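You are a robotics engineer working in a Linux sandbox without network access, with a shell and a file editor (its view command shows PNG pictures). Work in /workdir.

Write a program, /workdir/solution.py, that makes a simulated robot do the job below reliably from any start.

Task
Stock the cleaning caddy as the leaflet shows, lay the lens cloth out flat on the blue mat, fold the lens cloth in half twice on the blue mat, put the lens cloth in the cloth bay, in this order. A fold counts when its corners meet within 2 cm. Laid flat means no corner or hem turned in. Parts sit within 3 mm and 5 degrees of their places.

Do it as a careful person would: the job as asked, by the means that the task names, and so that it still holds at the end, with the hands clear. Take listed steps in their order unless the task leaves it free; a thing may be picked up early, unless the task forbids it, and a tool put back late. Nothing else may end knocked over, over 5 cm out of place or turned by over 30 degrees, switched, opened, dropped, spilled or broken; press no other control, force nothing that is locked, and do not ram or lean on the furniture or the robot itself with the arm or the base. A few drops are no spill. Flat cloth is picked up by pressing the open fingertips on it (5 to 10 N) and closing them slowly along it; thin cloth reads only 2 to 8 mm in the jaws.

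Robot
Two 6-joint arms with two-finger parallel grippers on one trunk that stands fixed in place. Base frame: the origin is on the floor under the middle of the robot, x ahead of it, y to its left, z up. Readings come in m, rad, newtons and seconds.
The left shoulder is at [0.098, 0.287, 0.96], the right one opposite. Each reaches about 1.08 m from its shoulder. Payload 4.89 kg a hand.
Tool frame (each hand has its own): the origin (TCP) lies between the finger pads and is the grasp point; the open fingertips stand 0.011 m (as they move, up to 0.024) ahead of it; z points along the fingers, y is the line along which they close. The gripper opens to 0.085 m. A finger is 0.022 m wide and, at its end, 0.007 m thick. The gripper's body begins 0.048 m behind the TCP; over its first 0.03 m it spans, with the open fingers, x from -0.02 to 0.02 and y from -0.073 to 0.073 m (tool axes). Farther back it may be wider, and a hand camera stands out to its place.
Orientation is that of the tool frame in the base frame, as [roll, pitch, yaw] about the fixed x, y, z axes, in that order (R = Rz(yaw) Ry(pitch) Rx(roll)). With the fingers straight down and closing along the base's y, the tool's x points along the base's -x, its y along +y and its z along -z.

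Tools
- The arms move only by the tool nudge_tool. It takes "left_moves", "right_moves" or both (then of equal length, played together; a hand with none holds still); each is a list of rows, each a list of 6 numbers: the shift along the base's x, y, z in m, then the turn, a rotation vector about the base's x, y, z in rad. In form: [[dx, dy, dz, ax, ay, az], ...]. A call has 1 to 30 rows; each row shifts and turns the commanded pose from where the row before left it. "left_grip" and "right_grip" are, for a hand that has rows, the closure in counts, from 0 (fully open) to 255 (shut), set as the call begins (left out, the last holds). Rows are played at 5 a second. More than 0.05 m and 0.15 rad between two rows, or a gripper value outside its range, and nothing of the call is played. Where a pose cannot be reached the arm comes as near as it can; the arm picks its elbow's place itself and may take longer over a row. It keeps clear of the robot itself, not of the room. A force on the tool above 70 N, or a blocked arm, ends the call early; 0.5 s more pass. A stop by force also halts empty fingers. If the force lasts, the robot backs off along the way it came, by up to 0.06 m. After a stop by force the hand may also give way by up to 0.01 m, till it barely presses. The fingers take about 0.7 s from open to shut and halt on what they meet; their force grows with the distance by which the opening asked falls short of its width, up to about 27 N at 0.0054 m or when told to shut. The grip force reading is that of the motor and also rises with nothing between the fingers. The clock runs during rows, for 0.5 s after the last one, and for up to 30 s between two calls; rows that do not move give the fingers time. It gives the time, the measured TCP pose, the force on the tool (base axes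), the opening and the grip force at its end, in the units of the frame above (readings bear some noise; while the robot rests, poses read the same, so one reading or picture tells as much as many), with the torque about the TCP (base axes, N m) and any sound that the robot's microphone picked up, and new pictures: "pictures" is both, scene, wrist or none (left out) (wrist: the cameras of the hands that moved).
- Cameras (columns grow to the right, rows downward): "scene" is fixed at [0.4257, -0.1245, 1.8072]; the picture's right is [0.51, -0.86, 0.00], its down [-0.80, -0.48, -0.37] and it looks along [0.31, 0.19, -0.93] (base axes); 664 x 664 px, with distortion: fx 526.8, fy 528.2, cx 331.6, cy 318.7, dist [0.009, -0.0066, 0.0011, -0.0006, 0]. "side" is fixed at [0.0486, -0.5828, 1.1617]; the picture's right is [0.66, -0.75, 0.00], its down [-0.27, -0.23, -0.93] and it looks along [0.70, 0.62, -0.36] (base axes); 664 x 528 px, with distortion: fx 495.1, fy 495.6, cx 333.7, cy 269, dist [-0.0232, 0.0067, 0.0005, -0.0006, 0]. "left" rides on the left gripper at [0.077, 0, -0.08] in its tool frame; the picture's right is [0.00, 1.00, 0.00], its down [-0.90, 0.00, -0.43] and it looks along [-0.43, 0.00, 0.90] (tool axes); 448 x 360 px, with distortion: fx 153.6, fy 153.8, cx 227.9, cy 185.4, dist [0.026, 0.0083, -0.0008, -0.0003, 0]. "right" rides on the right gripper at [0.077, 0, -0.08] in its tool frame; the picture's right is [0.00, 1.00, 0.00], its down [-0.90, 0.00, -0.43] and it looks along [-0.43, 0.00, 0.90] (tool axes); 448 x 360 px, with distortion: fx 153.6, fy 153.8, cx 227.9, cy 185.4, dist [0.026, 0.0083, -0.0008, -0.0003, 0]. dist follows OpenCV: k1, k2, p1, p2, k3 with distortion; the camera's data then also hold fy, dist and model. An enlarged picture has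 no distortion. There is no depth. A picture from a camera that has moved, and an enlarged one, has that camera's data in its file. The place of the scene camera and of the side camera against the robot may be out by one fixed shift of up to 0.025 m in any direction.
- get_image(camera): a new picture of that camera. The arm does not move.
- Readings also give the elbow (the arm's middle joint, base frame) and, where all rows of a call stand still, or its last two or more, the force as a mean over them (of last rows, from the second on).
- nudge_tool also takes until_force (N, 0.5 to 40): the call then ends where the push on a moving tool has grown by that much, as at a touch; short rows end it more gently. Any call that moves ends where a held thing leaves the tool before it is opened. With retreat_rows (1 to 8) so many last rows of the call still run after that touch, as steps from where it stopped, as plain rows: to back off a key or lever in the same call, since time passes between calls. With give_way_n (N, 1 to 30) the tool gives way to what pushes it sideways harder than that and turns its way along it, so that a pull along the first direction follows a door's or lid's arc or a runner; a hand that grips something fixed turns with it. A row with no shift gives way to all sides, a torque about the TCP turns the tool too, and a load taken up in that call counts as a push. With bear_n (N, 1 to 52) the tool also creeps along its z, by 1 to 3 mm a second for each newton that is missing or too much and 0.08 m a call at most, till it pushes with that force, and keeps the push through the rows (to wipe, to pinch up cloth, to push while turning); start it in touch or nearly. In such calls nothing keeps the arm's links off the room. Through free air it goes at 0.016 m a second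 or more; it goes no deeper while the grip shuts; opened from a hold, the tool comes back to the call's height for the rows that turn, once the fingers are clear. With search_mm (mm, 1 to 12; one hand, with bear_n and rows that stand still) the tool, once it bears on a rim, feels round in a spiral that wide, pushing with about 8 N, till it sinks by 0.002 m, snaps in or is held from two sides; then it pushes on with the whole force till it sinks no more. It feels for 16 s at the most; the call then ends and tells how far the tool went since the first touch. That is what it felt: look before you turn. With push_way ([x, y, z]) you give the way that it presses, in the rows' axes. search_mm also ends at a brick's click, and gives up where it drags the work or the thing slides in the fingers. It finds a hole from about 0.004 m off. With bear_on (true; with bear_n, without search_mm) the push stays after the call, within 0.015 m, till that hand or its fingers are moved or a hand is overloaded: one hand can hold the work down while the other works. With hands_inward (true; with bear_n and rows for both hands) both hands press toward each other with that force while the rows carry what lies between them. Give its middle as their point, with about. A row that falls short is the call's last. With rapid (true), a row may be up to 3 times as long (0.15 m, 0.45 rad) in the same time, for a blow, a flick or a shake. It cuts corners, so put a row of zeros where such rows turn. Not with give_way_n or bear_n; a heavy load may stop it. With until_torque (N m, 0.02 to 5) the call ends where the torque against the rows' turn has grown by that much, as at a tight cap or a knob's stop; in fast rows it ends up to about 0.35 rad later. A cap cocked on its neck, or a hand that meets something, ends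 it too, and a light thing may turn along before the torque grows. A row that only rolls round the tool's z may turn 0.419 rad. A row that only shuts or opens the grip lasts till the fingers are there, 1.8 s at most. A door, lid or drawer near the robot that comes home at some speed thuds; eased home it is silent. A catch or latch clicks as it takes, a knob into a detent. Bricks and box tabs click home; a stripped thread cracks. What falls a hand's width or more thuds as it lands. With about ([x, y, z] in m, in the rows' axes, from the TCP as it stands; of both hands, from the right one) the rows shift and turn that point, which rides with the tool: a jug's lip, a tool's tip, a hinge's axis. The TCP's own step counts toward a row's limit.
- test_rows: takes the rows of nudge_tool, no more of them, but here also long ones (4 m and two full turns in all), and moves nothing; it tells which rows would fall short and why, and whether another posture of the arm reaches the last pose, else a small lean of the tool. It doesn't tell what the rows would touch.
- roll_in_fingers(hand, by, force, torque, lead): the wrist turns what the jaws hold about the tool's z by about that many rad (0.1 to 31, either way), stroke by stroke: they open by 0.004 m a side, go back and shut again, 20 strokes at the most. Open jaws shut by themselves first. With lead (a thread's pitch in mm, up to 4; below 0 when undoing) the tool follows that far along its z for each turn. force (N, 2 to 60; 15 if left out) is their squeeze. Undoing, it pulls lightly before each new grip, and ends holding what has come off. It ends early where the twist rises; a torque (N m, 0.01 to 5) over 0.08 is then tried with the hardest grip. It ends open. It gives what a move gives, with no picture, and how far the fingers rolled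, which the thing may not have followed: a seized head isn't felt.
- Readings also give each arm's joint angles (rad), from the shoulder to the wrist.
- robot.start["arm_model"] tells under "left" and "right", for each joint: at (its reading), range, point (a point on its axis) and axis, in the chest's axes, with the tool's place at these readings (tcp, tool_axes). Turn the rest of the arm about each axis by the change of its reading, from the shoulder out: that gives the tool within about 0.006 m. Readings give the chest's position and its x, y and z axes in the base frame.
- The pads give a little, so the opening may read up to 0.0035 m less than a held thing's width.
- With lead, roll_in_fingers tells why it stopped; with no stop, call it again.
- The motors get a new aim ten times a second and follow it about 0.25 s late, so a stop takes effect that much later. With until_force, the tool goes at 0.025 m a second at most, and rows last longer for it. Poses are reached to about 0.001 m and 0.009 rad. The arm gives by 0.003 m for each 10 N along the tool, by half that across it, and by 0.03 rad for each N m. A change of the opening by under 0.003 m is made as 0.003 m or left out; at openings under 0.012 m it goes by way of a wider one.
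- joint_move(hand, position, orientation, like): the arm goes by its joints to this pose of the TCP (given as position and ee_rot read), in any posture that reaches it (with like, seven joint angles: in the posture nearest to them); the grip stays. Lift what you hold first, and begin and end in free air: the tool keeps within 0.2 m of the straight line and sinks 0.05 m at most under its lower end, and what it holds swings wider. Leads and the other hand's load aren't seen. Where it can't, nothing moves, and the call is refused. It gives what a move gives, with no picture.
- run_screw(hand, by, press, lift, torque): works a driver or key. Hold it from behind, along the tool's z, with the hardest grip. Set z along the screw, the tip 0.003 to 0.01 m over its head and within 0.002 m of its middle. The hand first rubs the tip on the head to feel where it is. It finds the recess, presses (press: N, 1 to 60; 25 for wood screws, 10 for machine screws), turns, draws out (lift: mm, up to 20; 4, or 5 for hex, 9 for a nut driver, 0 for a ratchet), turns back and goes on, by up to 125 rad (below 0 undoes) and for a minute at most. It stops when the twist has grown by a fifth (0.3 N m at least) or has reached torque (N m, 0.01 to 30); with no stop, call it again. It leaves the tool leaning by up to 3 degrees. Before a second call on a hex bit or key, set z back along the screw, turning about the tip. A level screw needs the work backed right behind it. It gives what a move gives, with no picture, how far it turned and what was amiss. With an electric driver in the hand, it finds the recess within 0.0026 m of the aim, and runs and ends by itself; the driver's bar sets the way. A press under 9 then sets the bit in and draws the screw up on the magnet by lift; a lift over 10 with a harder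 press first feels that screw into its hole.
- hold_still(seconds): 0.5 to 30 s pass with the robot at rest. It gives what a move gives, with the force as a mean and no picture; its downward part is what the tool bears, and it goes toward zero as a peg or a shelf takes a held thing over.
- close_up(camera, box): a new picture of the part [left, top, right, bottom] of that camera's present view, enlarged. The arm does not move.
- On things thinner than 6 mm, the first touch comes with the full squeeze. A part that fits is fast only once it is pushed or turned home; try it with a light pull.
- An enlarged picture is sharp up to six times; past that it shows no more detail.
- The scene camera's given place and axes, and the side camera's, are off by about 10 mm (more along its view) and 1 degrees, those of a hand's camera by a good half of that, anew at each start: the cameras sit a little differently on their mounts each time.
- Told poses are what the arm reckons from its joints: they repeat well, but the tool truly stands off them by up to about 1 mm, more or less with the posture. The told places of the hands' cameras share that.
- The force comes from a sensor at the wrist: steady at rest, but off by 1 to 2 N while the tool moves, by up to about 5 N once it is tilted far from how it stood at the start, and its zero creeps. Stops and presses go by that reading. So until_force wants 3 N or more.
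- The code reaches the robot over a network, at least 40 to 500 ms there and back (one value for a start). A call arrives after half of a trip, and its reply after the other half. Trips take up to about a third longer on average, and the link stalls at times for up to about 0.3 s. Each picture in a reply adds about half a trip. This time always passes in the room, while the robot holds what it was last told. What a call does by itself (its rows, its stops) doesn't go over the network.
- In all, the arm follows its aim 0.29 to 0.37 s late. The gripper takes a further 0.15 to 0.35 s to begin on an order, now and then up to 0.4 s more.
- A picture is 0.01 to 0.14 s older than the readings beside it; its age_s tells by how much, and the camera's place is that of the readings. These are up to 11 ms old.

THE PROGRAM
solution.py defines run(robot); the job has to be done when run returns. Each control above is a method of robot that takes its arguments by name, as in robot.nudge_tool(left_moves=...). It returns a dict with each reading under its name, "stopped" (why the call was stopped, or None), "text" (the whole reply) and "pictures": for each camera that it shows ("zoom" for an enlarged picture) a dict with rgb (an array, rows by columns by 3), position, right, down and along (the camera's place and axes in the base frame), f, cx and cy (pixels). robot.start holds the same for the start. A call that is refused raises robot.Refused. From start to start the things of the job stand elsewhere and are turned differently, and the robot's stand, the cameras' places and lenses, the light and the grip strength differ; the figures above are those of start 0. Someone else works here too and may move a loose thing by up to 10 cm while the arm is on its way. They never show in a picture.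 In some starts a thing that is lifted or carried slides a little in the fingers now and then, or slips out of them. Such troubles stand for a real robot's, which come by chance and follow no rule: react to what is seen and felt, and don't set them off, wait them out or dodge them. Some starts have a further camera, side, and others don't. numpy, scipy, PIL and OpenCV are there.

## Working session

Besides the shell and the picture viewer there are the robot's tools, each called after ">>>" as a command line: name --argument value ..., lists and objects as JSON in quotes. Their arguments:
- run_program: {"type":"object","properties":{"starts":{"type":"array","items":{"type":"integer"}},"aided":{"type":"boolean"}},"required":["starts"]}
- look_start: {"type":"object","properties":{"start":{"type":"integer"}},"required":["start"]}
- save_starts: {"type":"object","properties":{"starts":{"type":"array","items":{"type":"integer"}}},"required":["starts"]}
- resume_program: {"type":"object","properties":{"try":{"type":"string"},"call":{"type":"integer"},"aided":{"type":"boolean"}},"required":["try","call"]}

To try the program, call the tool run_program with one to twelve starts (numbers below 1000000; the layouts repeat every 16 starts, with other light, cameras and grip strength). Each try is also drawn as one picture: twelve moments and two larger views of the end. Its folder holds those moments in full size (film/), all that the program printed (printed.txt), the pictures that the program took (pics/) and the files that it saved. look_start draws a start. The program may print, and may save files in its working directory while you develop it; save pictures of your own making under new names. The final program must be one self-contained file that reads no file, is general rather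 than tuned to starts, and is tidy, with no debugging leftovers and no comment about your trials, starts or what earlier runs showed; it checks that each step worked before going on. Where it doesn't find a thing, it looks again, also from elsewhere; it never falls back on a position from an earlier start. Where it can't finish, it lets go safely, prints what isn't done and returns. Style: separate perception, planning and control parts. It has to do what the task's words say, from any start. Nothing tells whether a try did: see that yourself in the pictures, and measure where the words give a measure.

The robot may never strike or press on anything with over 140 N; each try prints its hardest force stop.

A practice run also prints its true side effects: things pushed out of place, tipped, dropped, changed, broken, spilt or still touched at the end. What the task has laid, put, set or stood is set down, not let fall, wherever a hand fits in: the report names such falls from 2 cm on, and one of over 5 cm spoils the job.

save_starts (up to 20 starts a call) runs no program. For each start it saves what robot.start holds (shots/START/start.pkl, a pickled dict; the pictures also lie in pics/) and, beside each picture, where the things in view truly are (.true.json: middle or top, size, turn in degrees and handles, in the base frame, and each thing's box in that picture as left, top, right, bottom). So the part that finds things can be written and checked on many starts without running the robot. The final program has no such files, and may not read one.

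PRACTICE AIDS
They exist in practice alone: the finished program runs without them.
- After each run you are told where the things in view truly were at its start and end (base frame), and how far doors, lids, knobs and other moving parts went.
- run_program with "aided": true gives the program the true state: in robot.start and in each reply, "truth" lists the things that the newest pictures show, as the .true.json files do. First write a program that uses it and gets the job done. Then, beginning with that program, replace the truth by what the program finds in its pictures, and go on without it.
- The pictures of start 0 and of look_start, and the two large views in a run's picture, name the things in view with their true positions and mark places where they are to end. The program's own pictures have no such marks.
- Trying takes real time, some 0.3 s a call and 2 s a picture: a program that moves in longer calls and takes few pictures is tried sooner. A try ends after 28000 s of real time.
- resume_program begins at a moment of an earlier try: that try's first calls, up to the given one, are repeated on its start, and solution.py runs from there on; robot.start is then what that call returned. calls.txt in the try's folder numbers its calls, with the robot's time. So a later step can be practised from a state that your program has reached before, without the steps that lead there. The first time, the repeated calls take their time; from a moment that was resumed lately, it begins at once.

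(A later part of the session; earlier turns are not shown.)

>>> run_program --starts '[224,225,226,227,228,229,230,231,233,236,238,249]' --aided true

```text
start 224: the program ran to its end; ended at 660 s after 398 calls; force stops 0; side effects: none; picture: runs/054_start224/film.png
truly, at the start (base frame, m): cleaning caddy middle [0.836, -0.302, 0.756], turned -15.0 degrees; lens cleaner bottle middle [0.793, 0.25, 0.786], turned 87.0 degrees; rinse bottle middle [0.762, 0.351, 0.786], turned 49.0 degrees; air blower middle [0.714, 0.223, 0.801], turned 127.0 degrees; swab tube middle [0.655, 0.355, 0.782], turned 132.0 degrees; lens brush middle [0.679, 0.546, 0.787], turned -170.0 degrees; loupe middle [0.78, 0.508, 0.767], turned 140.0 degrees; lens tissue pack middle [0.764, 0.445, 0.776], turned -10.0 degrees; lens cloth middle [0.885, 0.273, 0.747], its own corners [[0.877, 0.367, 0.756], [0.86, 0.147, 0.743], [0.894, 0.31, 0.744], [0.891, 0.218, 0.756]], 35% lying open; blue mat top [0.818, -0.025, 0.742], turned -90.0 degrees; cloth bay top [0.819, -0.366, 0.745], turned -15.0 degrees
truly, at the end (base frame, m): cleaning caddy middle [0.771, -0.293, 0.756], turned -91.0 degrees; lens cleaner bottle middle [0.905, -0.229, 0.793], turned -5.0 degrees; rinse bottle middle [0.904, -0.295, 0.793], turned -42.0 degrees; air blower middle [0.901, -0.359, 0.807], turned 31.0 degrees; swab tube middle [0.843, -0.221, 0.79], turned 42.0 degrees; lens brush middle [0.843, -0.271, 0.794], turned 100.0 degrees; loupe middle [0.842, -0.322, 0.774], turned 50.0 degrees; lens tissue pack middle [0.835, -0.373, 0.782], turned 179.0 degrees; lens cloth middle [0.712, -0.296, 0.755], its own corners [[0.744, -0.387, 0.745], [0.777, -0.357, 0.747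], [0.777, -0.358, 0.748], [0.779, -0.367, 0.753]], 25% lying open; blue mat top [0.818, -0.025, 0.742], turned -90.0 degrees; cloth bay top [0.705, -0.291, 0.745], turned -91.0 degrees
The caddy is stocked.
The lens cloth lies flat.
The lens cloth is folded once.
The lens cloth is folded twice.
The lens cloth lies in the cloth bay; the job is done.

start 225: the program ran to its end; ended at 689 s after 386 calls; force stops 0; side effects: none; picture: runs/054_start225/film.png
truly, at the start (base frame, m): cleaning caddy middle [0.748, -0.5, 0.755], turned 2.0 degrees; lens cleaner bottle middle [0.803, 0.126, 0.786], turned 124.0 degrees; rinse bottle middle [0.762, 0.287, 0.786], turned 41.0 degrees; air blower middle [0.738, 0.406, 0.801], turned -100.0 degrees; swab tube middle [0.842, 0.359, 0.782], turned -139.0 degrees; lens brush middle [0.694, 0.305, 0.787], turned 165.0 degrees; loupe middle [0.661, 0.241, 0.767], turned -180.0 degrees; lens tissue pack middle [0.66, 0.157, 0.776], turned -102.0 degrees; lens cloth middle [0.906, 0.209, 0.747], its own corners [[0.894, 0.301, 0.756], [0.889, 0.083, 0.741], [0.914, 0.247, 0.744], [0.916, 0.154, 0.757]], 35% lying open; blue mat top [0.818, -0.125, 0.742], turned -90.0 degrees; cloth bay top [0.75, -0.566, 0.744], turned 2.0 degrees
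truly, at the end (base frame, m): cleaning caddy middle [0.772, -0.328, 0.757], turned -91.0 degrees; lens cleaner bottle middle [0.906, -0.263, 0.794], turned 30.0 degrees; rinse bottle middle [0.906, -0.33, 0.793], turned -46.0 degrees; air blower middle [0.902, -0.395, 0.808], turned 172.0 degrees; swab tube middle [0.844, -0.256, 0.791], turned 135.0 degrees; lens brush middle [0.844, -0.305, 0.795], turned 70.0 degrees; loupe middle [0.843, -0.357, 0.775], turned 96.0 degrees; lens tissue pack middle [0.836, -0.408, 0.782], turned 179.0 degrees; lens cloth middle [0.71, -0.322, 0.753], its own corners [[0.779, -0.394, 0.759], [0.782, -0.376, 0.746], [0.77, -0.399, 0.745], [0.784, -0.387, 0.75]], 25% lying open; blue mat top [0.818, -0.125, 0.742], turned -90.0 degrees; cloth bay top [0.706, -0.327, 0.746], turned -91.0 degrees
The caddy is stocked.
The lens cloth lies flat.
The lens cloth is folded once.
The lens cloth is folded twice.
The lens cloth lies in the cloth bay; the job is done.

start 226: the program ran to its end; ended at 644 s after 401 calls; force stops 0; side effects: none; picture: runs/054_start226/film.png
truly, at the start (base frame, m): cleaning caddy middle [0.825, -0.462, 0.755], turned 7.0 degrees; lens cleaner bottle middle [0.737, 0.232, 0.786], turned -125.0 degrees; rinse bottle middle [0.705, 0.131, 0.787], turned -165.0 degrees; air blower middle [0.877, 0.423, 0.801], turned 94.0 degrees; swab tube middle [0.677, 0.19, 0.782], turned 110.0 degrees; lens brush middle [0.914, 0.489, 0.787], turned 180.0 degrees; loupe middle [0.718, 0.394, 0.767], turned -62.0 degrees; lens tissue pack middle [0.818, 0.272, 0.776], turned 48.0 degrees; lens cloth middle [0.956, 0.259, 0.747], its own corners [[0.944, 0.351, 0.756], [0.939, 0.133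, 0.741], [0.964, 0.297, 0.744], [0.966, 0.204, 0.757]], 35% lying open; blue mat top [0.868, -0.075, 0.742], turned -90.0 degrees; cloth bay top [0.834, -0.528, 0.744], turned 7.0 degrees
truly, at the end (base frame, m): cleaning caddy middle [0.821, -0.284, 0.757], turned -91.0 degrees; lens cleaner bottle middle [0.955, -0.22, 0.794], turned 143.0 degrees; rinse bottle middle [0.954, -0.287, 0.793], turned 105.0 degrees; air blower middle [0.95, -0.35, 0.808], turned 0.0 degrees; swab tube middle [0.893, -0.212, 0.791], turned 21.0 degrees; lens brush middle [0.893, -0.261, 0.795], turned 92.0 degrees; loupe middle [0.891, -0.313, 0.775], turned -150.0 degrees; lens tissue pack middle [0.885, -0.364, 0.782], turned -1.0 degrees; lens cloth middle [0.768, -0.284, 0.755], its own corners [[0.847, -0.351, 0.753], [0.835, -0.338, 0.746], [0.844, -0.336, 0.749], [0.846, -0.345, 0.751]], 24% lying open; blue mat top [0.868, -0.075, 0.742], turned -90.0 degrees; cloth bay top [0.755, -0.282, 0.746], turned -91.0 degrees
The caddy is stocked.
The lens cloth lies flat.
The lens cloth is folded once.
The lens cloth is folded twice.
The lens cloth lies in the cloth bay; the job is done.

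start 227: the program ran to its end; ended at 653 s after 368 calls; force stops 0; side effects: none; picture: runs/054_start227/film.png
truly, at the start (base frame, m): cleaning caddy middle [0.934, -0.315, 0.757], turned 166.0 degrees; lens cleaner bottle middle [0.828, 0.141, 0.786], turned -151.0 degrees; rinse bottle middle [0.694, 0.27, 0.786], turned 1.0 degrees; air blower middle [0.764, 0.269, 0.801], turned -110.0 degrees; swab tube middle [0.788, 0.378, 0.782], turned 87.0 degrees; lens brush middle [0.679, 0.149, 0.787], turned 100.0 degrees; loupe middle [0.702, 0.395, 0.767], turned -155.0 degrees; lens tissue pack middle [0.75, 0.144, 0.776], turned 6.0 degrees; lens cloth middle [0.969, 0.25, 0.747], its own corners [[0.96, 0.342, 0.756], [0.947, 0.125, 0.742], [0.979, 0.288, 0.744], [0.977, 0.195, 0.757]], 35% lying open; blue mat top [0.868, -0.125, 0.742], turned -90.0 degrees; cloth bay top [0.95, -0.251, 0.747], turned 166.0 degrees
truly, at the end (base frame, m): cleaning caddy middle [0.823, -0.333, 0.757], turned -91.0 degrees; lens cleaner bottle middle [0.957, -0.268, 0.794], turned 117.0 degrees; rinse bottle middle [0.957, -0.334, 0.793], turned -92.0 degrees; air blower middle [0.954, -0.399, 0.808], turned 160.0 degrees; swab tube middle [0.896, -0.262, 0.791], turned -4.0 degrees; lens brush middle [0.895, -0.311, 0.795], turned 14.0 degrees; loupe middle [0.894, -0.362, 0.775], turned 139.0 degrees; lens tissue pack middle [0.887, -0.413, 0.782], turned -1.0 degrees; lens cloth middle [0.759, -0.334, 0.754], its own corners [[0.834, -0.4, 0.753], [0.824, -0.381, 0.746], [0.812, -0.407, 0.75], [0.832, -0.406, 0.749]], 26% lying open; blue mat top [0.868, -0.125, 0.742], turned -90.0 degrees; cloth bay top [0.757, -0.332, 0.746],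 turned -91.0 degrees
The caddy is stocked.
The lens cloth lies flat.
The lens cloth is folded once.
The lens cloth is folded twice.
The lens cloth lies in the cloth bay; the job is done.

start 228: the program ran to its end; ended at 886 s after 499 calls; force stops 0; side effects: none; picture: runs/054_start228/film.png
truly, at the start (base frame, m): cleaning caddy middle [0.833, -0.379, 0.756], turned -70.0 degrees; lens cleaner bottle middle [0.802, 0.173, 0.786], turned 117.0 degrees; rinse bottle middle [0.692, 0.273, 0.786], turned 37.0 degrees; air blower middle [0.818, 0.427, 0.801], turned -68.0 degrees; swab tube middle [0.656, 0.445, 0.782], turned -152.0 degrees; lens brush middle [0.659, 0.169, 0.787], turned 160.0 degrees; loupe middle [0.727, 0.434, 0.767], turned 180.0 degrees; lens tissue pack middle [0.77, 0.244, 0.776], turned 6.0 degrees; lens cloth middle [0.906, 0.259, 0.747], its own corners [[0.894, 0.351, 0.756], [0.889, 0.133, 0.741], [0.914, 0.297, 0.744], [0.916, 0.204, 0.757]], 35% lying open; blue mat top [0.818, -0.075, 0.742], turned -90.0 degrees; cloth bay top [0.771, -0.402, 0.745], turned -70.0 degrees
truly, at the end (base frame, m): cleaning caddy middle [0.778, -0.455, 0.755], turned -89.0 degrees; lens cleaner bottle middle [0.91, -0.387, 0.791], turned 29.0 degrees; rinse bottle middle [0.911, -0.453, 0.791], turned -56.0 degrees; air blower middle [0.911, -0.517, 0.807], turned -154.0 degrees; swab tube middle [0.848, -0.382, 0.788], turned 116.0 degrees; lens brush middle [0.85, -0.43, 0.793], turned 73.0 degrees; loupe middle [0.85, -0.482, 0.773], turned 119.0 degrees; lens tissue pack middle [0.844, -0.533, 0.782], turned 0.0 degrees; lens cloth middle [0.786, -0.066, 0.745], its own corners [[0.923, 0.103, 0.75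], [0.94, -0.197, 0.743], [0.658, -0.206, 0.757], [0.654, 0.05, 0.743]], 93% lying open; blue mat top [0.818, -0.075, 0.742], turned -90.0 degrees; cloth bay top [0.712, -0.456, 0.744], turned -89.0 degrees
The caddy is stocked.
Not done: lay the lens cloth flat, fold it twice and put it in the cloth bay (time is up).

start 229: the program ran to its end; ended at 883 s after 420 calls; force stops 0; side effects: none; picture: runs/054_start229/film.png
truly, at the start (base frame, m): cleaning caddy middle [0.792, -0.235, 0.757], turned 150.0 degrees; lens cleaner bottle middle [0.787, 0.214, 0.786], turned 135.0 degrees; rinse bottle middle [0.674, 0.153, 0.786], turned -128.0 degrees; air blower middle [0.704, 0.36, 0.801], turned 109.0 degrees; swab tube middle [0.721, 0.241, 0.782], turned -17.0 degrees; lens brush middle [0.623, 0.247, 0.787], turned -171.0 degrees; loupe middle [0.835, 0.475, 0.767], turned 164.0 degrees; lens tissue pack middle [0.782, 0.373, 0.776], turned 177.0 degrees; lens cloth middle [0.906, 0.259, 0.747], its own corners [[0.894, 0.351, 0.756], [0.889, 0.133, 0.741], [0.914, 0.297, 0.744], [0.916, 0.204, 0.757]], 35% lying open; blue mat top [0.818, -0.075, 0.742], turned -90.0 degrees; cloth bay top [0.825, -0.177, 0.747], turned 150.0 degrees
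truly, at the end (base frame, m): cleaning caddy middle [0.778, -0.456, 0.755], turned -89.0 degrees; lens cleaner bottle middle [0.91, -0.387, 0.791], turned 45.0 degrees; rinse bottle middle [0.911, -0.453, 0.791], turned 142.0 degrees; air blower middle [0.91, -0.519, 0.807], turned 18.0 degrees; swab tube middle [0.848, -0.382, 0.788], turned -107.0 degrees; lens brush middle [0.849, -0.431, 0.793], turned 103.0 degrees; loupe middle [0.848, -0.483, 0.773], turned 77.0 degrees; lens tissue pack middle [0.843, -0.534, 0.782], turned 0.0 degrees; lens cloth middle [0.727, 0.001, 0.745], its own corners [[0.574, -0.073, 0.742], [0.87, -0.067, 0.75], [0.862, -0.061, 0.751], [0.581, -0.07, 0.742]], 50% lying open; blue mat top [0.818, -0.075, 0.742], turned -90.0 degrees; cloth bay top [0.712, -0.456, 0.744], turned -89.0 degrees
The caddy is stocked.
The lens cloth lies flat.
The lens cloth is folded once.
Not done: lay the lens cloth flat, fold it twice and put it in the cloth bay (time is up).

start 230: the program ran to its end; ended at 722 s after 375 calls; force stops 0; side effects: none; picture: runs/054_start230/film.png
truly, at the start (base frame, m): cleaning caddy middle [0.843, -0.274, 0.756], turned -172.0 degrees; lens cleaner bottle middle [0.772, 0.504, 0.786], turned 102.0 degrees; rinse bottle middle [0.64, 0.395, 0.786], turned 120.0 degrees; air blower middle [0.745, 0.399, 0.801], turned -9.0 degrees; swab tube middle [0.64, 0.33, 0.782], turned -84.0 degrees; lens brush middle [0.651, 0.464, 0.787], turned 94.0 degrees; loupe middle [0.705, 0.258, 0.767], turned -180.0 degrees; lens tissue pack middle [0.627, 0.246, 0.776], turned 33.0 degrees; lens cloth middle [0.907, 0.359, 0.747], its own corners [[0.894, 0.451, 0.756], [0.889, 0.233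, 0.741], [0.914, 0.397, 0.744], [0.916, 0.304, 0.757]], 35% lying open; blue mat top [0.818, 0.025, 0.742], turned -90.0 degrees; cloth bay top [0.834, -0.209, 0.746], turned -172.0 degrees
truly, at the end (base frame, m): cleaning caddy middle [0.771, -0.291, 0.755], turned -91.0 degrees; lens cleaner bottle middle [0.905, -0.226, 0.791], turned 14.0 degrees; rinse bottle middle [0.904, -0.292, 0.791], turned 14.0 degrees; air blower middle [0.901, -0.356, 0.807], turned -98.0 degrees; swab tube middle [0.843, -0.219, 0.788], turned -172.0 degrees; lens brush middle [0.843, -0.268, 0.793], turned 0.0 degrees; loupe middle [0.842, -0.32, 0.773], turned 115.0 degrees; lens tissue pack middle [0.828, -0.371, 0.791], turned -1.0 degrees; lens cloth middle [0.716, -0.286, 0.752], its own corners [[0.795, -0.349, 0.755], [0.782, -0.335, 0.745], [0.787, -0.35, 0.748], [0.782, -0.362, 0.753]], 27% lying open; blue mat top [0.818, 0.025, 0.742], turned -90.0 degrees; cloth bay top [0.705, -0.29, 0.744], turned -91.0 degrees
The caddy is stocked.
The lens cloth lies flat.
The lens cloth is folded once.
The lens cloth is folded twice.
The lens cloth lies in the cloth bay; the job is done.

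start 231: the program ran to its end; ended at 774 s after 467 calls; force stops 0; side effects: none; picture: runs/054_start231/film.png
truly, at the start (base frame, m): cleaning caddy middle [0.915, -0.357, 0.757], turned 169.0 degrees; lens cleaner bottle middle [0.714, 0.214, 0.786], turned 21.0 degrees; rinse bottle middle [0.835, 0.273, 0.786], turned -78.0 degrees; air blower middle [0.77, 0.35, 0.801], turned 89.0 degrees; swab tube middle [0.784, 0.2, 0.782], turned -33.0 degrees; lens brush middle [0.663, 0.001, 0.787], turned 158.0 degrees; loupe middle [0.761, 0.423, 0.767], turned 106.0 degrees; lens tissue pack middle [0.781, 0.121, 0.776], turned 124.0 degrees; lens cloth middle [0.956, 0.209, 0.747], its own corners [[0.944, 0.301, 0.756], [0.939, 0.083, 0.741], [0.964, 0.247, 0.744], [0.966, 0.154, 0.757]], 35% lying open; blue mat top [0.868, -0.125, 0.742], turned -90.0 degrees; cloth bay top [0.928, -0.292, 0.746], turned 169.0 degrees
truly, at the end (base frame, m): cleaning caddy middle [0.821, -0.33, 0.757], turned -91.0 degrees; lens cleaner bottle middle [0.955, -0.266, 0.794], turned -64.0 degrees; rinse bottle middle [0.955, -0.333, 0.793], turned -167.0 degrees; air blower middle [0.951, -0.398, 0.808], turned 3.0 degrees; swab tube middle [0.893, -0.259, 0.791], turned -119.0 degrees; lens brush middle [0.894, -0.307, 0.795], turned 73.0 degrees; loupe middle [0.893, -0.359, 0.775], turned 18.0 degrees; lens tissue pack middle [0.885, -0.41, 0.782], turned -2.0 degrees; lens cloth middle [0.753, -0.333, 0.754], its own corners [[0.805, -0.415, 0.752], [0.808, -0.4, 0.747], [0.821, -0.41, 0.75], [0.808, -0.412, 0.75]], 26% lying open; blue mat top [0.868, -0.125, 0.742], turned -90.0 degrees; cloth bay top [0.755, -0.329, 0.746], turned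 -91.0 degrees
The caddy is stocked.
The lens cloth lies flat.
The lens cloth is folded once.
The lens cloth is folded twice.
The lens cloth lies in the cloth bay; the job is done.

start 233: the program ran to its end; ended at 627 s after 366 calls; force stops 0; side effects: none; picture: runs/054_start233/film.png
truly, at the start (base frame, m): cleaning caddy middle [0.832, -0.338, 0.756], turned 79.0 degrees; lens cleaner bottle middle [0.714, 0.154, 0.786], turned -172.0 degrees; rinse bottle middle [0.656, 0.18, 0.786], turned 99.0 degrees; air blower middle [0.704, 0.375, 0.801], turned 114.0 degrees; swab tube middle [0.796, 0.314, 0.782], turned -21.0 degrees; lens brush middle [0.729, 0.278, 0.787], turned -1.0 degrees; loupe middle [0.65, 0.258, 0.767], turned -124.0 degrees; lens tissue pack middle [0.787, 0.182, 0.776], turned -29.0 degrees; lens cloth middle [0.958, 0.311, 0.747], its own corners [[0.923, 0.397, 0.756], [0.971, 0.184, 0.743], [0.956, 0.35, 0.744], [0.98, 0.26, 0.757]], 35% lying open; blue mat top [0.818, -0.075, 0.742], turned -90.0 degrees; cloth bay top [0.897, -0.35, 0.745], turned 79.0 degrees
truly, at the end (base frame, m): cleaning caddy middle [0.771, -0.28, 0.757], turned -91.0 degrees; lens cleaner bottle middle [0.905, -0.216, 0.794], turned 93.0 degrees; rinse bottle middle [0.904, -0.283, 0.793], turned 5.0 degrees; air blower middle [0.901, -0.347, 0.808], turned 19.0 degrees; swab tube middle [0.843, -0.209, 0.791], turned -109.0 degrees; lens brush middle [0.843, -0.258, 0.795], turned -92.0 degrees; loupe middle [0.841, -0.309, 0.775], turned 148.0 degrees; lens tissue pack middle [0.834, -0.36, 0.782], turned 179.0 degrees; lens cloth middle [0.715, -0.273, 0.755], its own corners [[0.779, -0.345, 0.758], [0.781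, -0.332, 0.746], [0.787, -0.338, 0.746], [0.786, -0.341, 0.751]], 25% lying open; blue mat top [0.818, -0.075, 0.742], turned -90.0 degrees; cloth bay top [0.705, -0.279, 0.746], turned -91.0 degrees
The caddy is stocked.
The lens cloth lies flat.
The lens cloth is folded once.
The lens cloth is folded twice.
The lens cloth lies in the cloth bay; the job is done.

start 236: the program ran to its end; ended at 899 s after 474 calls; force stops 0; side effects: none; picture: runs/054_start236/film.png
truly, at the start (base frame, m): cleaning caddy middle [0.827, -0.33, 0.756], turned 19.0 degrees; lens cleaner bottle middle [0.735, 0.273, 0.786], turned 102.0 degrees; rinse bottle middle [0.644, 0.27, 0.786], turned -166.0 degrees; air blower middle [0.669, 0.445, 0.801], turned 72.0 degrees; swab tube middle [0.622, 0.335, 0.782], turned 141.0 degrees; lens brush middle [0.695, 0.374, 0.787], turned -179.0 degrees; loupe middle [0.676, 0.564, 0.767], turned 49.0 degrees; lens tissue pack middle [0.753, 0.347, 0.776], turned 173.0 degrees; lens cloth middle [0.907, 0.359, 0.747], its own corners [[0.894, 0.451, 0.756], [0.889, 0.233, 0.741], [0.914, 0.397, 0.744], [0.916, 0.304, 0.757]], 35% lying open; blue mat top [0.818, 0.025, 0.742], turned -90.0 degrees; cloth bay top [0.849, -0.392, 0.745], turned 19.0 degrees
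truly, at the end (base frame, m): cleaning caddy middle [0.778, -0.356, 0.755], turned -89.0 degrees; lens cleaner bottle middle [0.91, -0.287, 0.791], turned 7.0 degrees; rinse bottle middle [0.911, -0.353, 0.791], turned 109.0 degrees; air blower middle [0.91, -0.417, 0.807], turned -20.0 degrees; swab tube middle [0.848, -0.282, 0.788], turned 52.0 degrees; lens brush middle [0.849, -0.33, 0.793], turned 121.0 degrees; loupe middle [0.849, -0.382, 0.773], turned -43.0 degrees; lens tissue pack middle [0.843, -0.433, 0.782], turned 1.0 degrees; lens cloth middle [0.745, 0.139, 0.752], its own corners [[0.802, 0.081, 0.758], [0.734, 0.333, 0.741], [0.762, 0.078, 0.744], [0.714, -0.046, 0.75]], 50% lying open; blue mat top [0.818, 0.025, 0.742], turned -90.0 degrees; cloth bay top [0.712, -0.357, 0.744], turned -89.0 degrees
The caddy is stocked.
The lens cloth lies flat.
The lens cloth is folded once.
The lens cloth is folded twice.
Not done: lay the lens cloth flat, fold it twice and put it in the cloth bay (time is up).

start 238: the program ran to its end; ended at 795 s after 375 calls; force stops 0; side effects: none; picture: runs/054_start238/film.png
truly, at the start (base frame, m): cleaning caddy middle [0.79, -0.414, 0.755], turned 96.0 degrees; lens cleaner bottle middle [0.714, 0.153, 0.786], turned -45.0 degrees; rinse bottle middle [0.643, 0.147, 0.786], turned -80.0 degrees; air blower middle [0.799, 0.206, 0.801], turned -88.0 degrees; swab tube middle [0.646, 0.393, 0.782], turned -19.0 degrees; lens brush middle [0.775, 0.454, 0.787], turned 88.0 degrees; loupe middle [0.757, 0.372, 0.767], turned 134.0 degrees; lens tissue pack middle [0.684, 0.22, 0.776], turned -158.0 degrees; lens cloth middle [0.906, 0.259, 0.747], its own corners [[0.894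, 0.351, 0.756], [0.889, 0.133, 0.741], [0.914, 0.297, 0.744], [0.916, 0.204, 0.757]], 35% lying open; blue mat top [0.818, -0.075, 0.742], turned -90.0 degrees; cloth bay top [0.855, -0.406, 0.744], turned 96.0 degrees
truly, at the end (base frame, m): cleaning caddy middle [0.769, -0.275, 0.757], turned -92.0 degrees; lens cleaner bottle middle [0.904, -0.214, 0.794], turned -129.0 degrees; rinse bottle middle [0.903, -0.281, 0.793], turned -170.0 degrees; air blower middle [0.897, -0.344, 0.808], turned -176.0 degrees; swab tube middle [0.842, -0.206, 0.791], turned -105.0 degrees; lens brush middle [0.842, -0.255, 0.795], turned 0.0 degrees; loupe middle [0.839, -0.306, 0.775], turned 44.0 degrees; lens tissue pack middle [0.83, -0.357, 0.782], turned 177.0 degrees; lens cloth middle [0.702, -0.274, 0.753], its own corners [[0.765, -0.351, 0.759], [0.765, -0.344, 0.746], [0.765, -0.351, 0.747], [0.768, -0.342, 0.753]], 25% lying open; blue mat top [0.818, -0.075, 0.742], turned -90.0 degrees; cloth bay top [0.703, -0.273, 0.746], turned -92.0 degrees
The caddy is stocked.
The lens cloth lies flat.
The lens cloth is folded once.
The lens cloth is folded twice.
The lens cloth lies in the cloth bay; the job is done.

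start 249: the program ran to its end; ended at 496 s after 301 calls; force stops 0; side effects: none; picture: runs/054_start249/film.png
truly, at the start (base frame, m): cleaning caddy middle [0.832, -0.338, 0.756], turned 79.0 degrees; lens cleaner bottle middle [0.714, 0.154, 0.786], turned -172.0 degrees; rinse bottle middle [0.656, 0.18, 0.786], turned 99.0 degrees; air blower middle [0.704, 0.375, 0.801], turned 114.0 degrees; swab tube middle [0.796, 0.314, 0.782], turned -21.0 degrees; lens brush middle [0.729, 0.278, 0.787], turned -1.0 degrees; loupe middle [0.65, 0.258, 0.767], turned -124.0 degrees; lens tissue pack middle [0.787, 0.182, 0.776], turned -29.0 degrees; lens cloth middle [0.958, 0.311, 0.747], its own corners [[0.923, 0.397, 0.756], [0.971, 0.184, 0.743], [0.956, 0.35, 0.744], [0.98, 0.26, 0.757]], 35% lying open; blue mat top [0.818, -0.075, 0.742], turned -90.0 degrees; cloth bay top [0.897, -0.35, 0.745], turned 79.0 degrees
truly, at the end (base frame, m): cleaning caddy middle [0.708, -0.115, 0.757], turned 0.0 degrees; lens cleaner bottle middle [0.641, 0.018, 0.793], turned -178.0 degrees; rinse bottle middle [0.707, 0.018, 0.793], turned 93.0 degrees; air blower middle [0.772, 0.017, 0.809], turned 116.0 degrees; swab tube middle [0.78, 0.242, 0.755], turned 8.0 degrees; lens brush middle [0.751, 0.139, 0.753], turned 30.0 degrees; loupe middle [0.736, -0.044, 0.775], turned -120.0 degrees; lens tissue pack middle [0.781, 0.155, 0.776], turned -60.0 degrees; lens cloth middle [0.958, 0.311, 0.747], its own corners [[0.923, 0.397, 0.756], [0.971, 0.184, 0.743], [0.956, 0.35, 0.744], [0.98, 0.26, 0.757]], 35% lying open; blue mat top [0.818, -0.075, 0.742], turned -90.0 degrees; cloth bay top [0.708, -0.181, 0.746], turned 0.0 degrees
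Not done: stock the caddy; lay the lens cloth flat, fold it twice and put it in the cloth bay (the lens brush is not in its well).
```

```bash
cd /workdir && for s in 224 225 226 227 228 229 230 231 233 236 238 249; do echo == $s; grep -E "GAP" runs/054_start$s/log.txt; done
```

```text
== 224
GAP f1   D-A ( -2  -3   1) C-B ( -4  10   3)
GAP f1   D-A ( -6   1   5) C-B ( -5  -2   0)
GAP f2   rel B: C ( -4  -6   2) D ( -3   1   6) A ( -8   0   8) zB 2 max xy 8 xyz 11
GAP f2   rel B: C ( -4  -6   3) D ( -3   1   5) A ( -9   2   7) zB 1 max xy 9 xyz 12
GAP f2   rel B: C ( -4  -6   3) D ( -3   1   5) A ( -9   2   7) zB 1 max xy 9 xyz 12
GAP bay  rel B: C (-11  -7  -8) D ( -8  -3  -4) A (-10  -4  -4) zB 11 max xy 13 xyz 15
GAP bay  rel B: C ( -1  -1   2) D (  1 -10   4) A (-35 -30  18) zB 6 max xy 46 xyz 49
GAP bay  rel B: C (  0  -1   1) D (  2 -10   6) A (-33 -30  -2) zB 5 max xy 45 xyz 45
== 225
GAP f1   D-A (  6   2   3) C-B (  6   9  -1)
GAP f1   D-A (  3   1   0) C-B (  1  -4   5)
GAP f2   rel B: C (  6  -7   4) D (  3   0   9) A (  7  -2  11) zB 1 max xy 9 xyz 13
GAP f2   rel B: C (  6  -7   1) D (  4  -1   7) A (  5  -2   8) zB 1 max xy 9 xyz 10
GAP f2   rel B: C (  6  -7   1) D (  4  -1   7) A (  5  -2   8) zB 1 max xy 9 xyz 10
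GAP bay  rel B: C ( -4 -20  10) D (  3  -7  16) A (  3 -13  26) zB 4 max xy 20 xyz 29
GAP bay  rel B: C (-10 -22  -1) D (  4  -7   8) A (  0 -14  17) zB 4 max xy 24 xyz 24
GAP bay  rel B: C (-12 -23  -1) D (  2 -11   4) A ( -3 -18  13) zB 4 max xy 26 xyz 26
== 226
GAP f1   D-A (  6   2   9) C-B ( -4  13   1)
GAP f1   D-A (  3   2   0) C-B ( -5   8   4)
GAP f2   rel B: C (  0   4   6) D ( -5   3   6) A (  1   0  10) zB 6 max xy 7 xyz 10
GAP f2   rel B: C (  1   4   4) D ( -5   4   4) A (  0   1   7) zB 5 max xy 6 xyz 8
GAP f2   rel B: C (  1   4   4) D ( -5   4   4) A (  0   1   7) zB 5 max xy 6 xyz 8
GAP bay  rel B: C ( -2   1  20) D (  1  -6  21) A ( -3 -17  28) zB 4 max xy 18 xyz 33
GAP bay  rel B: C (  9   3   5) D ( 11  -7   7) A ( 12 -13  15) zB 4 max xy 18 xyz 23
GAP bay  rel B: C (  9   2   3) D ( 11  -7   5) A ( 12 -13   7) zB 4 max xy 18 xyz 19
== 227
GAP f1   D-A (  5  -3  -2) C-B (  3  15   1)
GAP f1   D-A (  6 -11  -3) C-B ( -2   5   1)
GAP f2   rel B: C ( -2   5   2) D ( -9  -3  24) A ( -4   9  29) zB 1 max xy 13 xyz 31
GAP f2   rel B: C ( -8   9   1) D ( -5  -1  17) A (  0   8  13) zB 2 max xy 12 xyz 19
GAP f2   rel B: C ( -8   9   1) D ( -5  -1  17) A (  0   8  13) zB 2 max xy 12 xyz 19
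GAP bay  rel B: C (  0  -8   9) D (  3 -11  20) A ( -3 -20  27) zB 4 max xy 20 xyz 34
GAP bay  rel B: C ( -8 -17  11) D (  9 -16  17) A ( 12  -7  21) zB 4 max xy 22 xyz 25
GAP bay  rel B: C (-12 -26   4) D (  8 -25   3) A ( 10 -19   7) zB 4 max xy 29 xyz 29
== 228
== 229
GAP f1   D-A (  7   2   0) C-B ( -3   9 -10)
== 230
GAP f1   D-A (  5 -10   1) C-B ( -2   2   4)
GAP f1   D-A (  2 -11   0) C-B (  0   2   2)
GAP f2   rel B: C (  2  -5   2) D ( -2   3  14) A (  0  12  10) zB 3 max xy 17 xyz 19
GAP f2   rel B: C (  2  -5   1) D ( -1   2  13) A (  3  13   9) zB 2 max xy 18 xyz 20
GAP f2   rel B: C (  2  -5   1) D ( -1   2  13) A (  3  13   9) zB 2 max xy 18 xyz 20
GAP bay  rel B: C (  0 -15   6) D ( -9 -27   5) A ( -7 -23  21) zB 3 max xy 28 xyz 32
GAP bay  rel B: C (  5 -15   5) D ( -1 -27  11) A (  9 -13  16) zB 3 max xy 27 xyz 29
GAP bay  rel B: C (  5 -15   3) D (  0 -27   8) A ( 13 -14  10) zB 3 max xy 27 xyz 28
== 231
GAP f1   D-A (  3   3  11) C-B (  1  18 -10)
GAP f1   D-A (  2   2   0) C-B (  1  23  -4)
GAP f2   rel B: C (  6   9   4) D ( -6  -1   9) A ( -4  -4  14) zB 6 max xy 16 xyz 19
GAP f2   rel B: C (  7   8   1) D ( -5  -1   4) A ( -3  -3   6) zB 4 max xy 15 xyz 16
GAP f2   rel B: C (  7   8   1) D ( -5  -1   4) A ( -3  -3   6) zB 4 max xy 15 xyz 16
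GAP bay  rel B: C ( 15  -3   9) D (  0  -4   7) A (  7 -14  14) zB 6 max xy 16 xyz 21
GAP bay  rel B: C ( 12 -10   5) D (  1 -12   8) A ( -3 -15  13) zB 3 max xy 16 xyz 20
GAP bay  rel B: C ( 13 -10   3) D (  0 -12   3) A ( -3 -15   5) zB 5 max xy 17 xyz 17
== 233
GAP f1   D-A (  1   0   6) C-B (  2   8   2)
GAP f1   D-A ( -4   3   4) C-B ( -2  -5  -1)
GAP f2   rel B: C (  0  -7   1) D ( -1  -1  11) A ( -3  -2  17) zB 2 max xy 7 xyz 17
GAP f2   rel B: C (  0  -6   1) D ( -1  -2   9) A ( -4  -2  15) zB 1 max xy 6 xyz 16
GAP f2   rel B: C (  0  -6   1) D ( -1  -2   9) A ( -4  -2  15) zB 1 max xy 6 xyz 16
GAP bay  rel B: C (  2 -12   4) D ( -3 -12  11) A (-13 -14  36) zB 4 max xy 19 xyz 41
GAP bay  rel B: C (  6  -6   0) D (  4 -10   6) A ( -4 -13  18) zB 4 max xy 14 xyz 23
GAP bay  rel B: C (  6  -6   0) D (  5  -9   5) A ( -2 -13  12) zB 4 max xy 13 xyz 18
== 236
GAP f1   D-A (  9  -3   1) C-B (  5  17   1)
GAP f1   D-A (  2  -1  -1) C-B ( -3  -2  11)
GAP f2   rel B: C (  1  -3   9) D ( -4   4  12) A (  0   6  17) zB 2 max xy 9 xyz 18
GAP f2   rel B: C (  1  -2   6) D ( -4   4   8) A (  1   8  11) zB 3 max xy 10 xyz 14
GAP f2   rel B: C (  1  -2   6) D ( -4   4   8) A (  1   8  11) zB 3 max xy 10 xyz 14
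GAP bay  rel B: C (  3 -12   6) D (  3  -7  17) A ( -3 -11  35) zB 3 max xy 12 xyz 37
GAP bay  rel B: C (  2 -22   3) D (  8  -8   6) A (  0 -15  15) zB 3 max xy 22 xyz 22
GAP bay  rel B: C ( 20 -27   5) D ( 20 -18   8) A (-128 -110  -3) zB 3 max xy 174 xyz 175
GAP bay  rel B: C ( 20 -27   5) D ( 20 -18   8) A (-128 -110  -3) zB 3 max xy 174 xyz 175
GAP bay  rel B: C ( 20 -22   7) D ( 19 -11  13) A (-94 -88  -4) zB 3 max xy 137 xyz 138
GAP f2   rel B: C (-46  -5   0) D (-94  60   0) A (-151 102   0) zB 1 max xy 182 xyz 182
GAP f2   rel B: C (-46  -5   0) D (-94  60   0) A (-151 102   0) zB 1 max xy 182 xyz 182
== 238
GAP f1   D-A (  4   2   9) C-B ( 12   1   0)
GAP f1   D-A (  3   1  -1) C-B (  3   2   2)
GAP f2   rel B: C (  4  -2   2) D (  1   1  10) A (  6   0  17) zB 1 max xy 6 xyz 18
GAP f2   rel B: C (  5  -2   2) D (  1   1   8) A (  5   0  15) zB 1 max xy 5 xyz 16
GAP f2   rel B: C (  5  -2   2) D (  1   1   8) A (  5   0  15) zB 1 max xy 5 xyz 16
GAP bay  rel B: C (  2  -4   2) D ( -3  -2  18) A ( -2  -5  31) zB 4 max xy 5 xyz 31
GAP bay  rel B: C (  1  -6   0) D (  4   2   8) A (  2  -5  16) zB 4 max xy 9 xyz 17
GAP bay  rel B: C (  0  -7   1) D (  3   2   7) A (  0  -7  13) zB 4 max xy 9 xyz 15
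== 249
```

```bash
cd /workdir && cat runs/054_start249/log.txt | cut -c1-220
```

```text
[15 15] > stock_caddy
[18 19] caddy 0.96 [ 0.8333 -0.3389  1.3742] mat [ 0.8192 -0.0758 -0.0007  0.7421]
[19 19]  > look_for_parts
[21 22] found lens cleaner bottle 0.56 [ 1.4  0.  -0.4] tilt 0
[22 23]  > move_caddy
[36 57] caddy 0.98 [ 0.7141 -0.098   0.0527] mat [ 0.8192 -0.0758 -0.0007  0.7421]
[36 57]  > stock_part air blower
    shut 0.0077 [0.7056 0.3761 0.8265]
   held True 0.78 [ 0.014 -0.     0.031]
   held True 0.62 [ 0.007 -0.     0.016]
   held True 0.65 [ 0.007 -0.     0.014]
[53 83] seated air blower 0.00 [-0.2  0.2  0.3] tilt 0
[53 83]  > stock_part rinse bottle
[68 103] seated rinse bottle 0.00 [ 1.1 -0.4  0.4] tilt 0
[68 103]  > stock_part lens cleaner bottle
[81 120] seated lens cleaner bottle 0.00 [1.  0.4 0.5] tilt 0
[81 120]  > stock_part loupe
[96 142] seated loupe 0.00 [ 0.7 -0.1  0.7] tilt 0
[96 142]  > stock_part lens brush
   [102 152] stopped: stopped in row 7 (left hand): the held thing left the tool; the commanded pose is now the measured o
   held False 0.00 [0. 0. 0.]
[102 152]    > put_down_here
   not put
[104 155] seated lens brush 0.00 [ -64.2 -166.9   42.2] tilt 89
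[108 160] caddy 0.97 [ 0.7141 -0.098   0.0523] mat [ 0.8192 -0.0758 -0.0007  0.7421]
[108 160]   > look_for_parts
[117 177] found lens brush 0.74 [ 1.1  2.  -0.9] tilt 89
[118 181]   > move_caddy
    shut 0.004 [ 0.7225 -0.2611  0.7529]
[132 200] caddy 0.97 [ 0.7088 -0.1153  0.0039] mat [ 0.8192 -0.0758 -0.0007  0.7421]
[135 202] caddy 0.97 [ 0.7088 -0.1153  0.0038] mat [ 0.8192 -0.0758 -0.0007  0.7421]
[135 202]   > look_for_parts
[144 220] found lens brush 0.74 [ 1.1  2.2 -0.9] tilt 89
[145 224]   > move_caddy
[148 225] caddy 0.97 [ 0.7088 -0.1154  0.0038] mat [ 0.8192 -0.0758 -0.0007  0.7421]
[148 225]   > look_for_parts
[157 243] found lens brush 0.74 [ 1.1  2.1 -0.9] tilt 89
[158 247]   > move_caddy
[161 248] caddy 0.97 [ 0.7088 -0.1153  0.0037] mat [ 0.8192 -0.0758 -0.0007  0.7421]
[161 248]   > look_for_parts
[170 266] found lens brush 0.74 [ 1.1  2.1 -0.9] tilt 89
[171 269]   > move_caddy
[174 270] caddy 0.97 [ 0.7088 -0.1153  0.0038] mat [ 0.8192 -0.0758 -0.0007  0.7421]
[174 270]   > look_for_parts
[183 288] found lens brush 0.74 [ 1.1  2.1 -0.9] tilt 89
[184 292]   > move_caddy
[187 293] caddy 0.97 [ 0.7088 -0.1154  0.004 ] mat [ 0.8192 -0.0758 -0.0007  0.7421]
[187 293]   > look_for_parts
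[196 311] found lens brush 0.74 [ 1.1  2.1 -0.9] tilt 89
[197 315]   > move_caddy
[200 316] caddy 0.97 [ 0.7088 -0.1153  0.0037] mat [ 0.8192 -0.0758 -0.0007  0.7421]
[200 316]   > look_for_parts
[209 334] found lens brush 0.74 [ 1.1  2.1 -0.9] tilt 89
[210 337]   > move_caddy
[213 338] caddy 0.97 [ 0.7088 -0.1153  0.0039] mat [ 0.8192 -0.0758 -0.0007  0.7421]
[213 338]   > look_for_parts
[222 356] found lens brush 0.74 [ 1.1  2.1 -0.9] tilt 89
[223 360]   > move_caddy
[226 361] caddy 0.97 [ 0.7088 -0.1154  0.0038] mat [ 0.8192 -0.0758 -0.0007  0.7421]
[226 361]   > look_for_parts
[235 378] found lens brush 0.74 [ 1.   2.1 -0.9] tilt 89
[236 382]   > move_caddy
[239 383] caddy 0.97 [ 0.7088 -0.1154  0.0038] mat [ 0.8192 -0.0758 -0.0007  0.7421]
[239 383]   > look_for_parts
[248 401] found lens brush 0.73 [ 1.1  2.1 -0.9] tilt 89
[249 405]   > move_caddy
[252 406] caddy 0.97 [ 0.7088 -0.1153  0.0038] mat [ 0.8192 -0.0758 -0.0007  0.7421]
[252 406]   > look_for_parts
[261 424] found lens brush 0.74 [ 1.1  2.1 -0.9] tilt 89
[262 427]   > move_caddy
[265 429] caddy 0.97 [ 0.7088 -0.1154  0.0039] mat [ 0.8192 -0.0758 -0.0007  0.7421]
[265 429]   > look_for_parts
[274 446] found lens brush 0.74 [ 1.1  2.1 -0.9] tilt 89
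[275 450]   > move_caddy
[278 451] caddy 0.97 [ 0.7088 -0.1154  0.004 ] mat [ 0.8192 -0.0758 -0.0007  0.7421]
[278 451]   > look_for_parts
[287 469] found lens brush 0.74 [ 1.   2.1 -0.9] tilt 89
[288 473]   > move_caddy
[291 474] caddy 0.97 [ 0.7088 -0.1153  0.0038] mat [ 0.8192 -0.0758 -0.0007  0.7421]
[291 474]   > look_for_parts
[300 492] found lens brush 0.74 [ 1.1  2.1 -0.9] tilt 89
EXC the lens brush is not in its well
[300 492] > give_up
END [496.0, 301]
MAT [ 0.8192 -0.0758 -0.0007  0.7421] -0.22099999999999992 rss 285.064
```

```bash
cd /workdir && for s in 224 236; do echo == $s; sed -n '/lift_folded/,$p' runs/054_start$s/log.txt | cut -c1-200 | head -70; done; echo == 230; grep -nE "tissue|stopped|EXC" runs/054_start230/log.txt | cut -c1-200
```

```text
== 224
[320 532]  > lift_folded
[320 532]   > gather_corner
   PINCH True [0.0044] Ar[ 6 -8  4] Br[ 15 -14   7] Cr[ 16 -17   5] Dr[ 9 -9 13]
   left lying 0.00
[336 560]   > gather_corner
   PINCH True [0.0048]
[350 585]  > lay_in_bay
[358 602] t11 bay spread 0.201 open 0.23 chords [0.137 0.127 0.12  0.132] size [0.138 0.162] flat False room 0.012
GAP bay  rel B: C (-11  -7  -8) D ( -8  -3  -4) A (-10  -4  -4) zB 11 max xy 13 xyz 15
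[361 603] caddy 0.92 [ 0.7706 -0.2941 -1.5903] mat [ 0.8173 -0.0266 -0.0004  0.7409]
[361 603]  > tidy_in_bay
[361 603]   > flatten
   tip z -0.6 lean 0.00
[371 619]   > flatten
   tip z -1.4 lean 0.00
[385 640] t12 bay spread 0.224 open 0.25 chords [0.129 0.153 0.124 0.131] size [0.154 0.164] flat False room -0.003
GAP bay  rel B: C ( -1  -1   2) D (  1 -10   4) A (-35 -30  18) zB 6 max xy 46 xyz 49
[385 640]   > flatten
   tip z 1.1 lean 0.00
[397 659] t13 bay spread 0.223 open 0.25 chords [0.154 0.126 0.123 0.132] size [0.155 0.164] flat False room 0.004
GAP bay  rel B: C (  0  -1   1) D (  2 -10   6) A (-33 -30  -2) zB 5 max xy 45 xyz 45
END [660.1, 398]
MAT [ 0.8173 -0.0266 -0.0004  0.7409] -0.22049999999999992 rss 266.06
== 236
[296 548]  > lift_folded
[296 548]   > gather_corner
   PINCH True [0.0048] Ar[ 9 -8 28] Br[ 13 -11  -1] Cr[ 13 -15   8] Dr[10 -9 17]
   left lying 0.00
[312 578]   > gather_corner
   PINCH True [0.0035]
[326 609]  > lay_in_bay
[334 626] t9 bay spread 0.212 open 0.24 chords [0.112 0.136 0.141 0.16 ] size [0.145 0.161] flat False room 0.004
GAP bay  rel B: C (  3 -12   6) D (  3  -7  17) A ( -3 -11  35) zB 3 max xy 12 xyz 37
[337 628] caddy 0.95 [ 0.772  -0.2847 -1.588 ] mat [0.8188 0.0246 0.0022 0.742 ]
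[337 628]  > tidy_in_bay
[337 628]   > flatten
   tip z -2.1 lean 0.01
[347 649]   > flatten
   tip z -1.3 lean 0.01
[361 673] t10 bay spread 0.229 open 0.26 chords [0.116 0.14  0.144 0.16 ] size [0.151 0.163] flat False room 0.003
GAP bay  rel B: C (  2 -22   3) D (  8  -8   6) A (  0 -15  15) zB 3 max xy 22 xyz 22
[361 673]   > flatten
   tip z 3.1 lean 0.01
[373 695] t11 bay spread 0.246 open 0.27 chords [0.164 0.145 0.135 0.174] size [0.168 0.174] flat False room -0.064
GAP bay  rel B: C ( 20 -27   5) D ( 20 -18   8) A (-128 -110  -3) zB 3 max xy 174 xyz 175
[373 695]  > fetch_cloth
[376 698] t12 bay spread 0.248 open 0.27 chords [0.165 0.145 0.135 0.175] size [0.169 0.175] flat False room -0.065
GAP bay  rel B: C ( 20 -27   5) D ( 20 -18   8) A (-128 -110  -3) zB 3 max xy 174 xyz 175
[379 700] caddy 0.89 [ 0.772  -0.2847 -1.5879] mat [0.8188 0.0246 0.0022 0.742 ]
   [385 714] stopped: stopped in row 2 (right hand): the held thing left the tool; the commanded pose is now the measured 
   PINCH False [0.0348]
[392 723] t13 bay spread 0.234 open 0.26 chords [0.136 0.144 0.135 0.156] size [0.155 0.164] flat False room -0.044
GAP bay  rel B: C ( 20 -22   7) D ( 19 -11  13) A (-94 -88  -4) zB 3 max xy 137 xyz 138
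[395 725] caddy 0.90 [ 0.772  -0.2847 -1.5879] mat [0.8188 0.0246 0.0022 0.742 ]
   PINCH True [0.0015]
[402 745]   > trail_out
[411 769] t14 f2 spread 0.221 open 0.25 chords [0.102 0.179 0.131 0.134] size [0.144 0.193] flat False 
GAP f2   rel B: C (-46  -5   0) D (-94  60   0) A (-151 102   0) zB 1 max xy 182 xyz 182
[414 772] caddy 0.94 [ 0.772  -0.2847 -1.588 ] mat [0.8188 0.0246 0.0022 0.742 ]
[417 774] caddy 0.94 [ 0.772  -0.2846 -1.588 ] mat [0.8188 0.0246 0.0022 0.742 ]
[417 774]  > move_caddy
    shut 0.004 [ 0.7542 -0.3824  0.7518]
[431 798] caddy 0.92 [ 0.7792 -0.3558 -1.5521] mat [0.8188 0.0246 0.0022 0.742 ]
[434 801] t15 f2 spread 0.221 open 0.25 chords [0.101 0.181 0.132 0.134] size [0.144 0.193] flat False 
GAP f2   rel B: C (-46  -5   0) D (-94  60   0) A (-151 102   0) zB 1 max xy 182 xyz 182
[434 801]  > open_by_diagonal
   PINCH True [0.0029]
[441 815]   > trail_out
[446 829] t16 x spread 0.264 open 0.28 chords [0.124 0.244 0.099 0.159] size [0.135 0.265] flat False 
   PINCH True [0.0024] Bl[19 -5 -8] Cl[-50 -15 -15]
[455 849]   > trail_out
[461 866] t17 x spread 0.461 open 0.5 chords [0.158 0.299 0.294 0.121] size [0.2   0.337] flat False 
EXC time is up
[466 884] > give_up
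END [898.7, 474]
MAT [0.8188 0.0246 0.0022 0.742 ] -0.22049999999999992 rss 261.088
== 230
20:[133 230]  > stock_part lens tissue pack
22:[148 253] seated lens tissue pack 0.00 [-0.   6.7 -8.6] tilt 28
```

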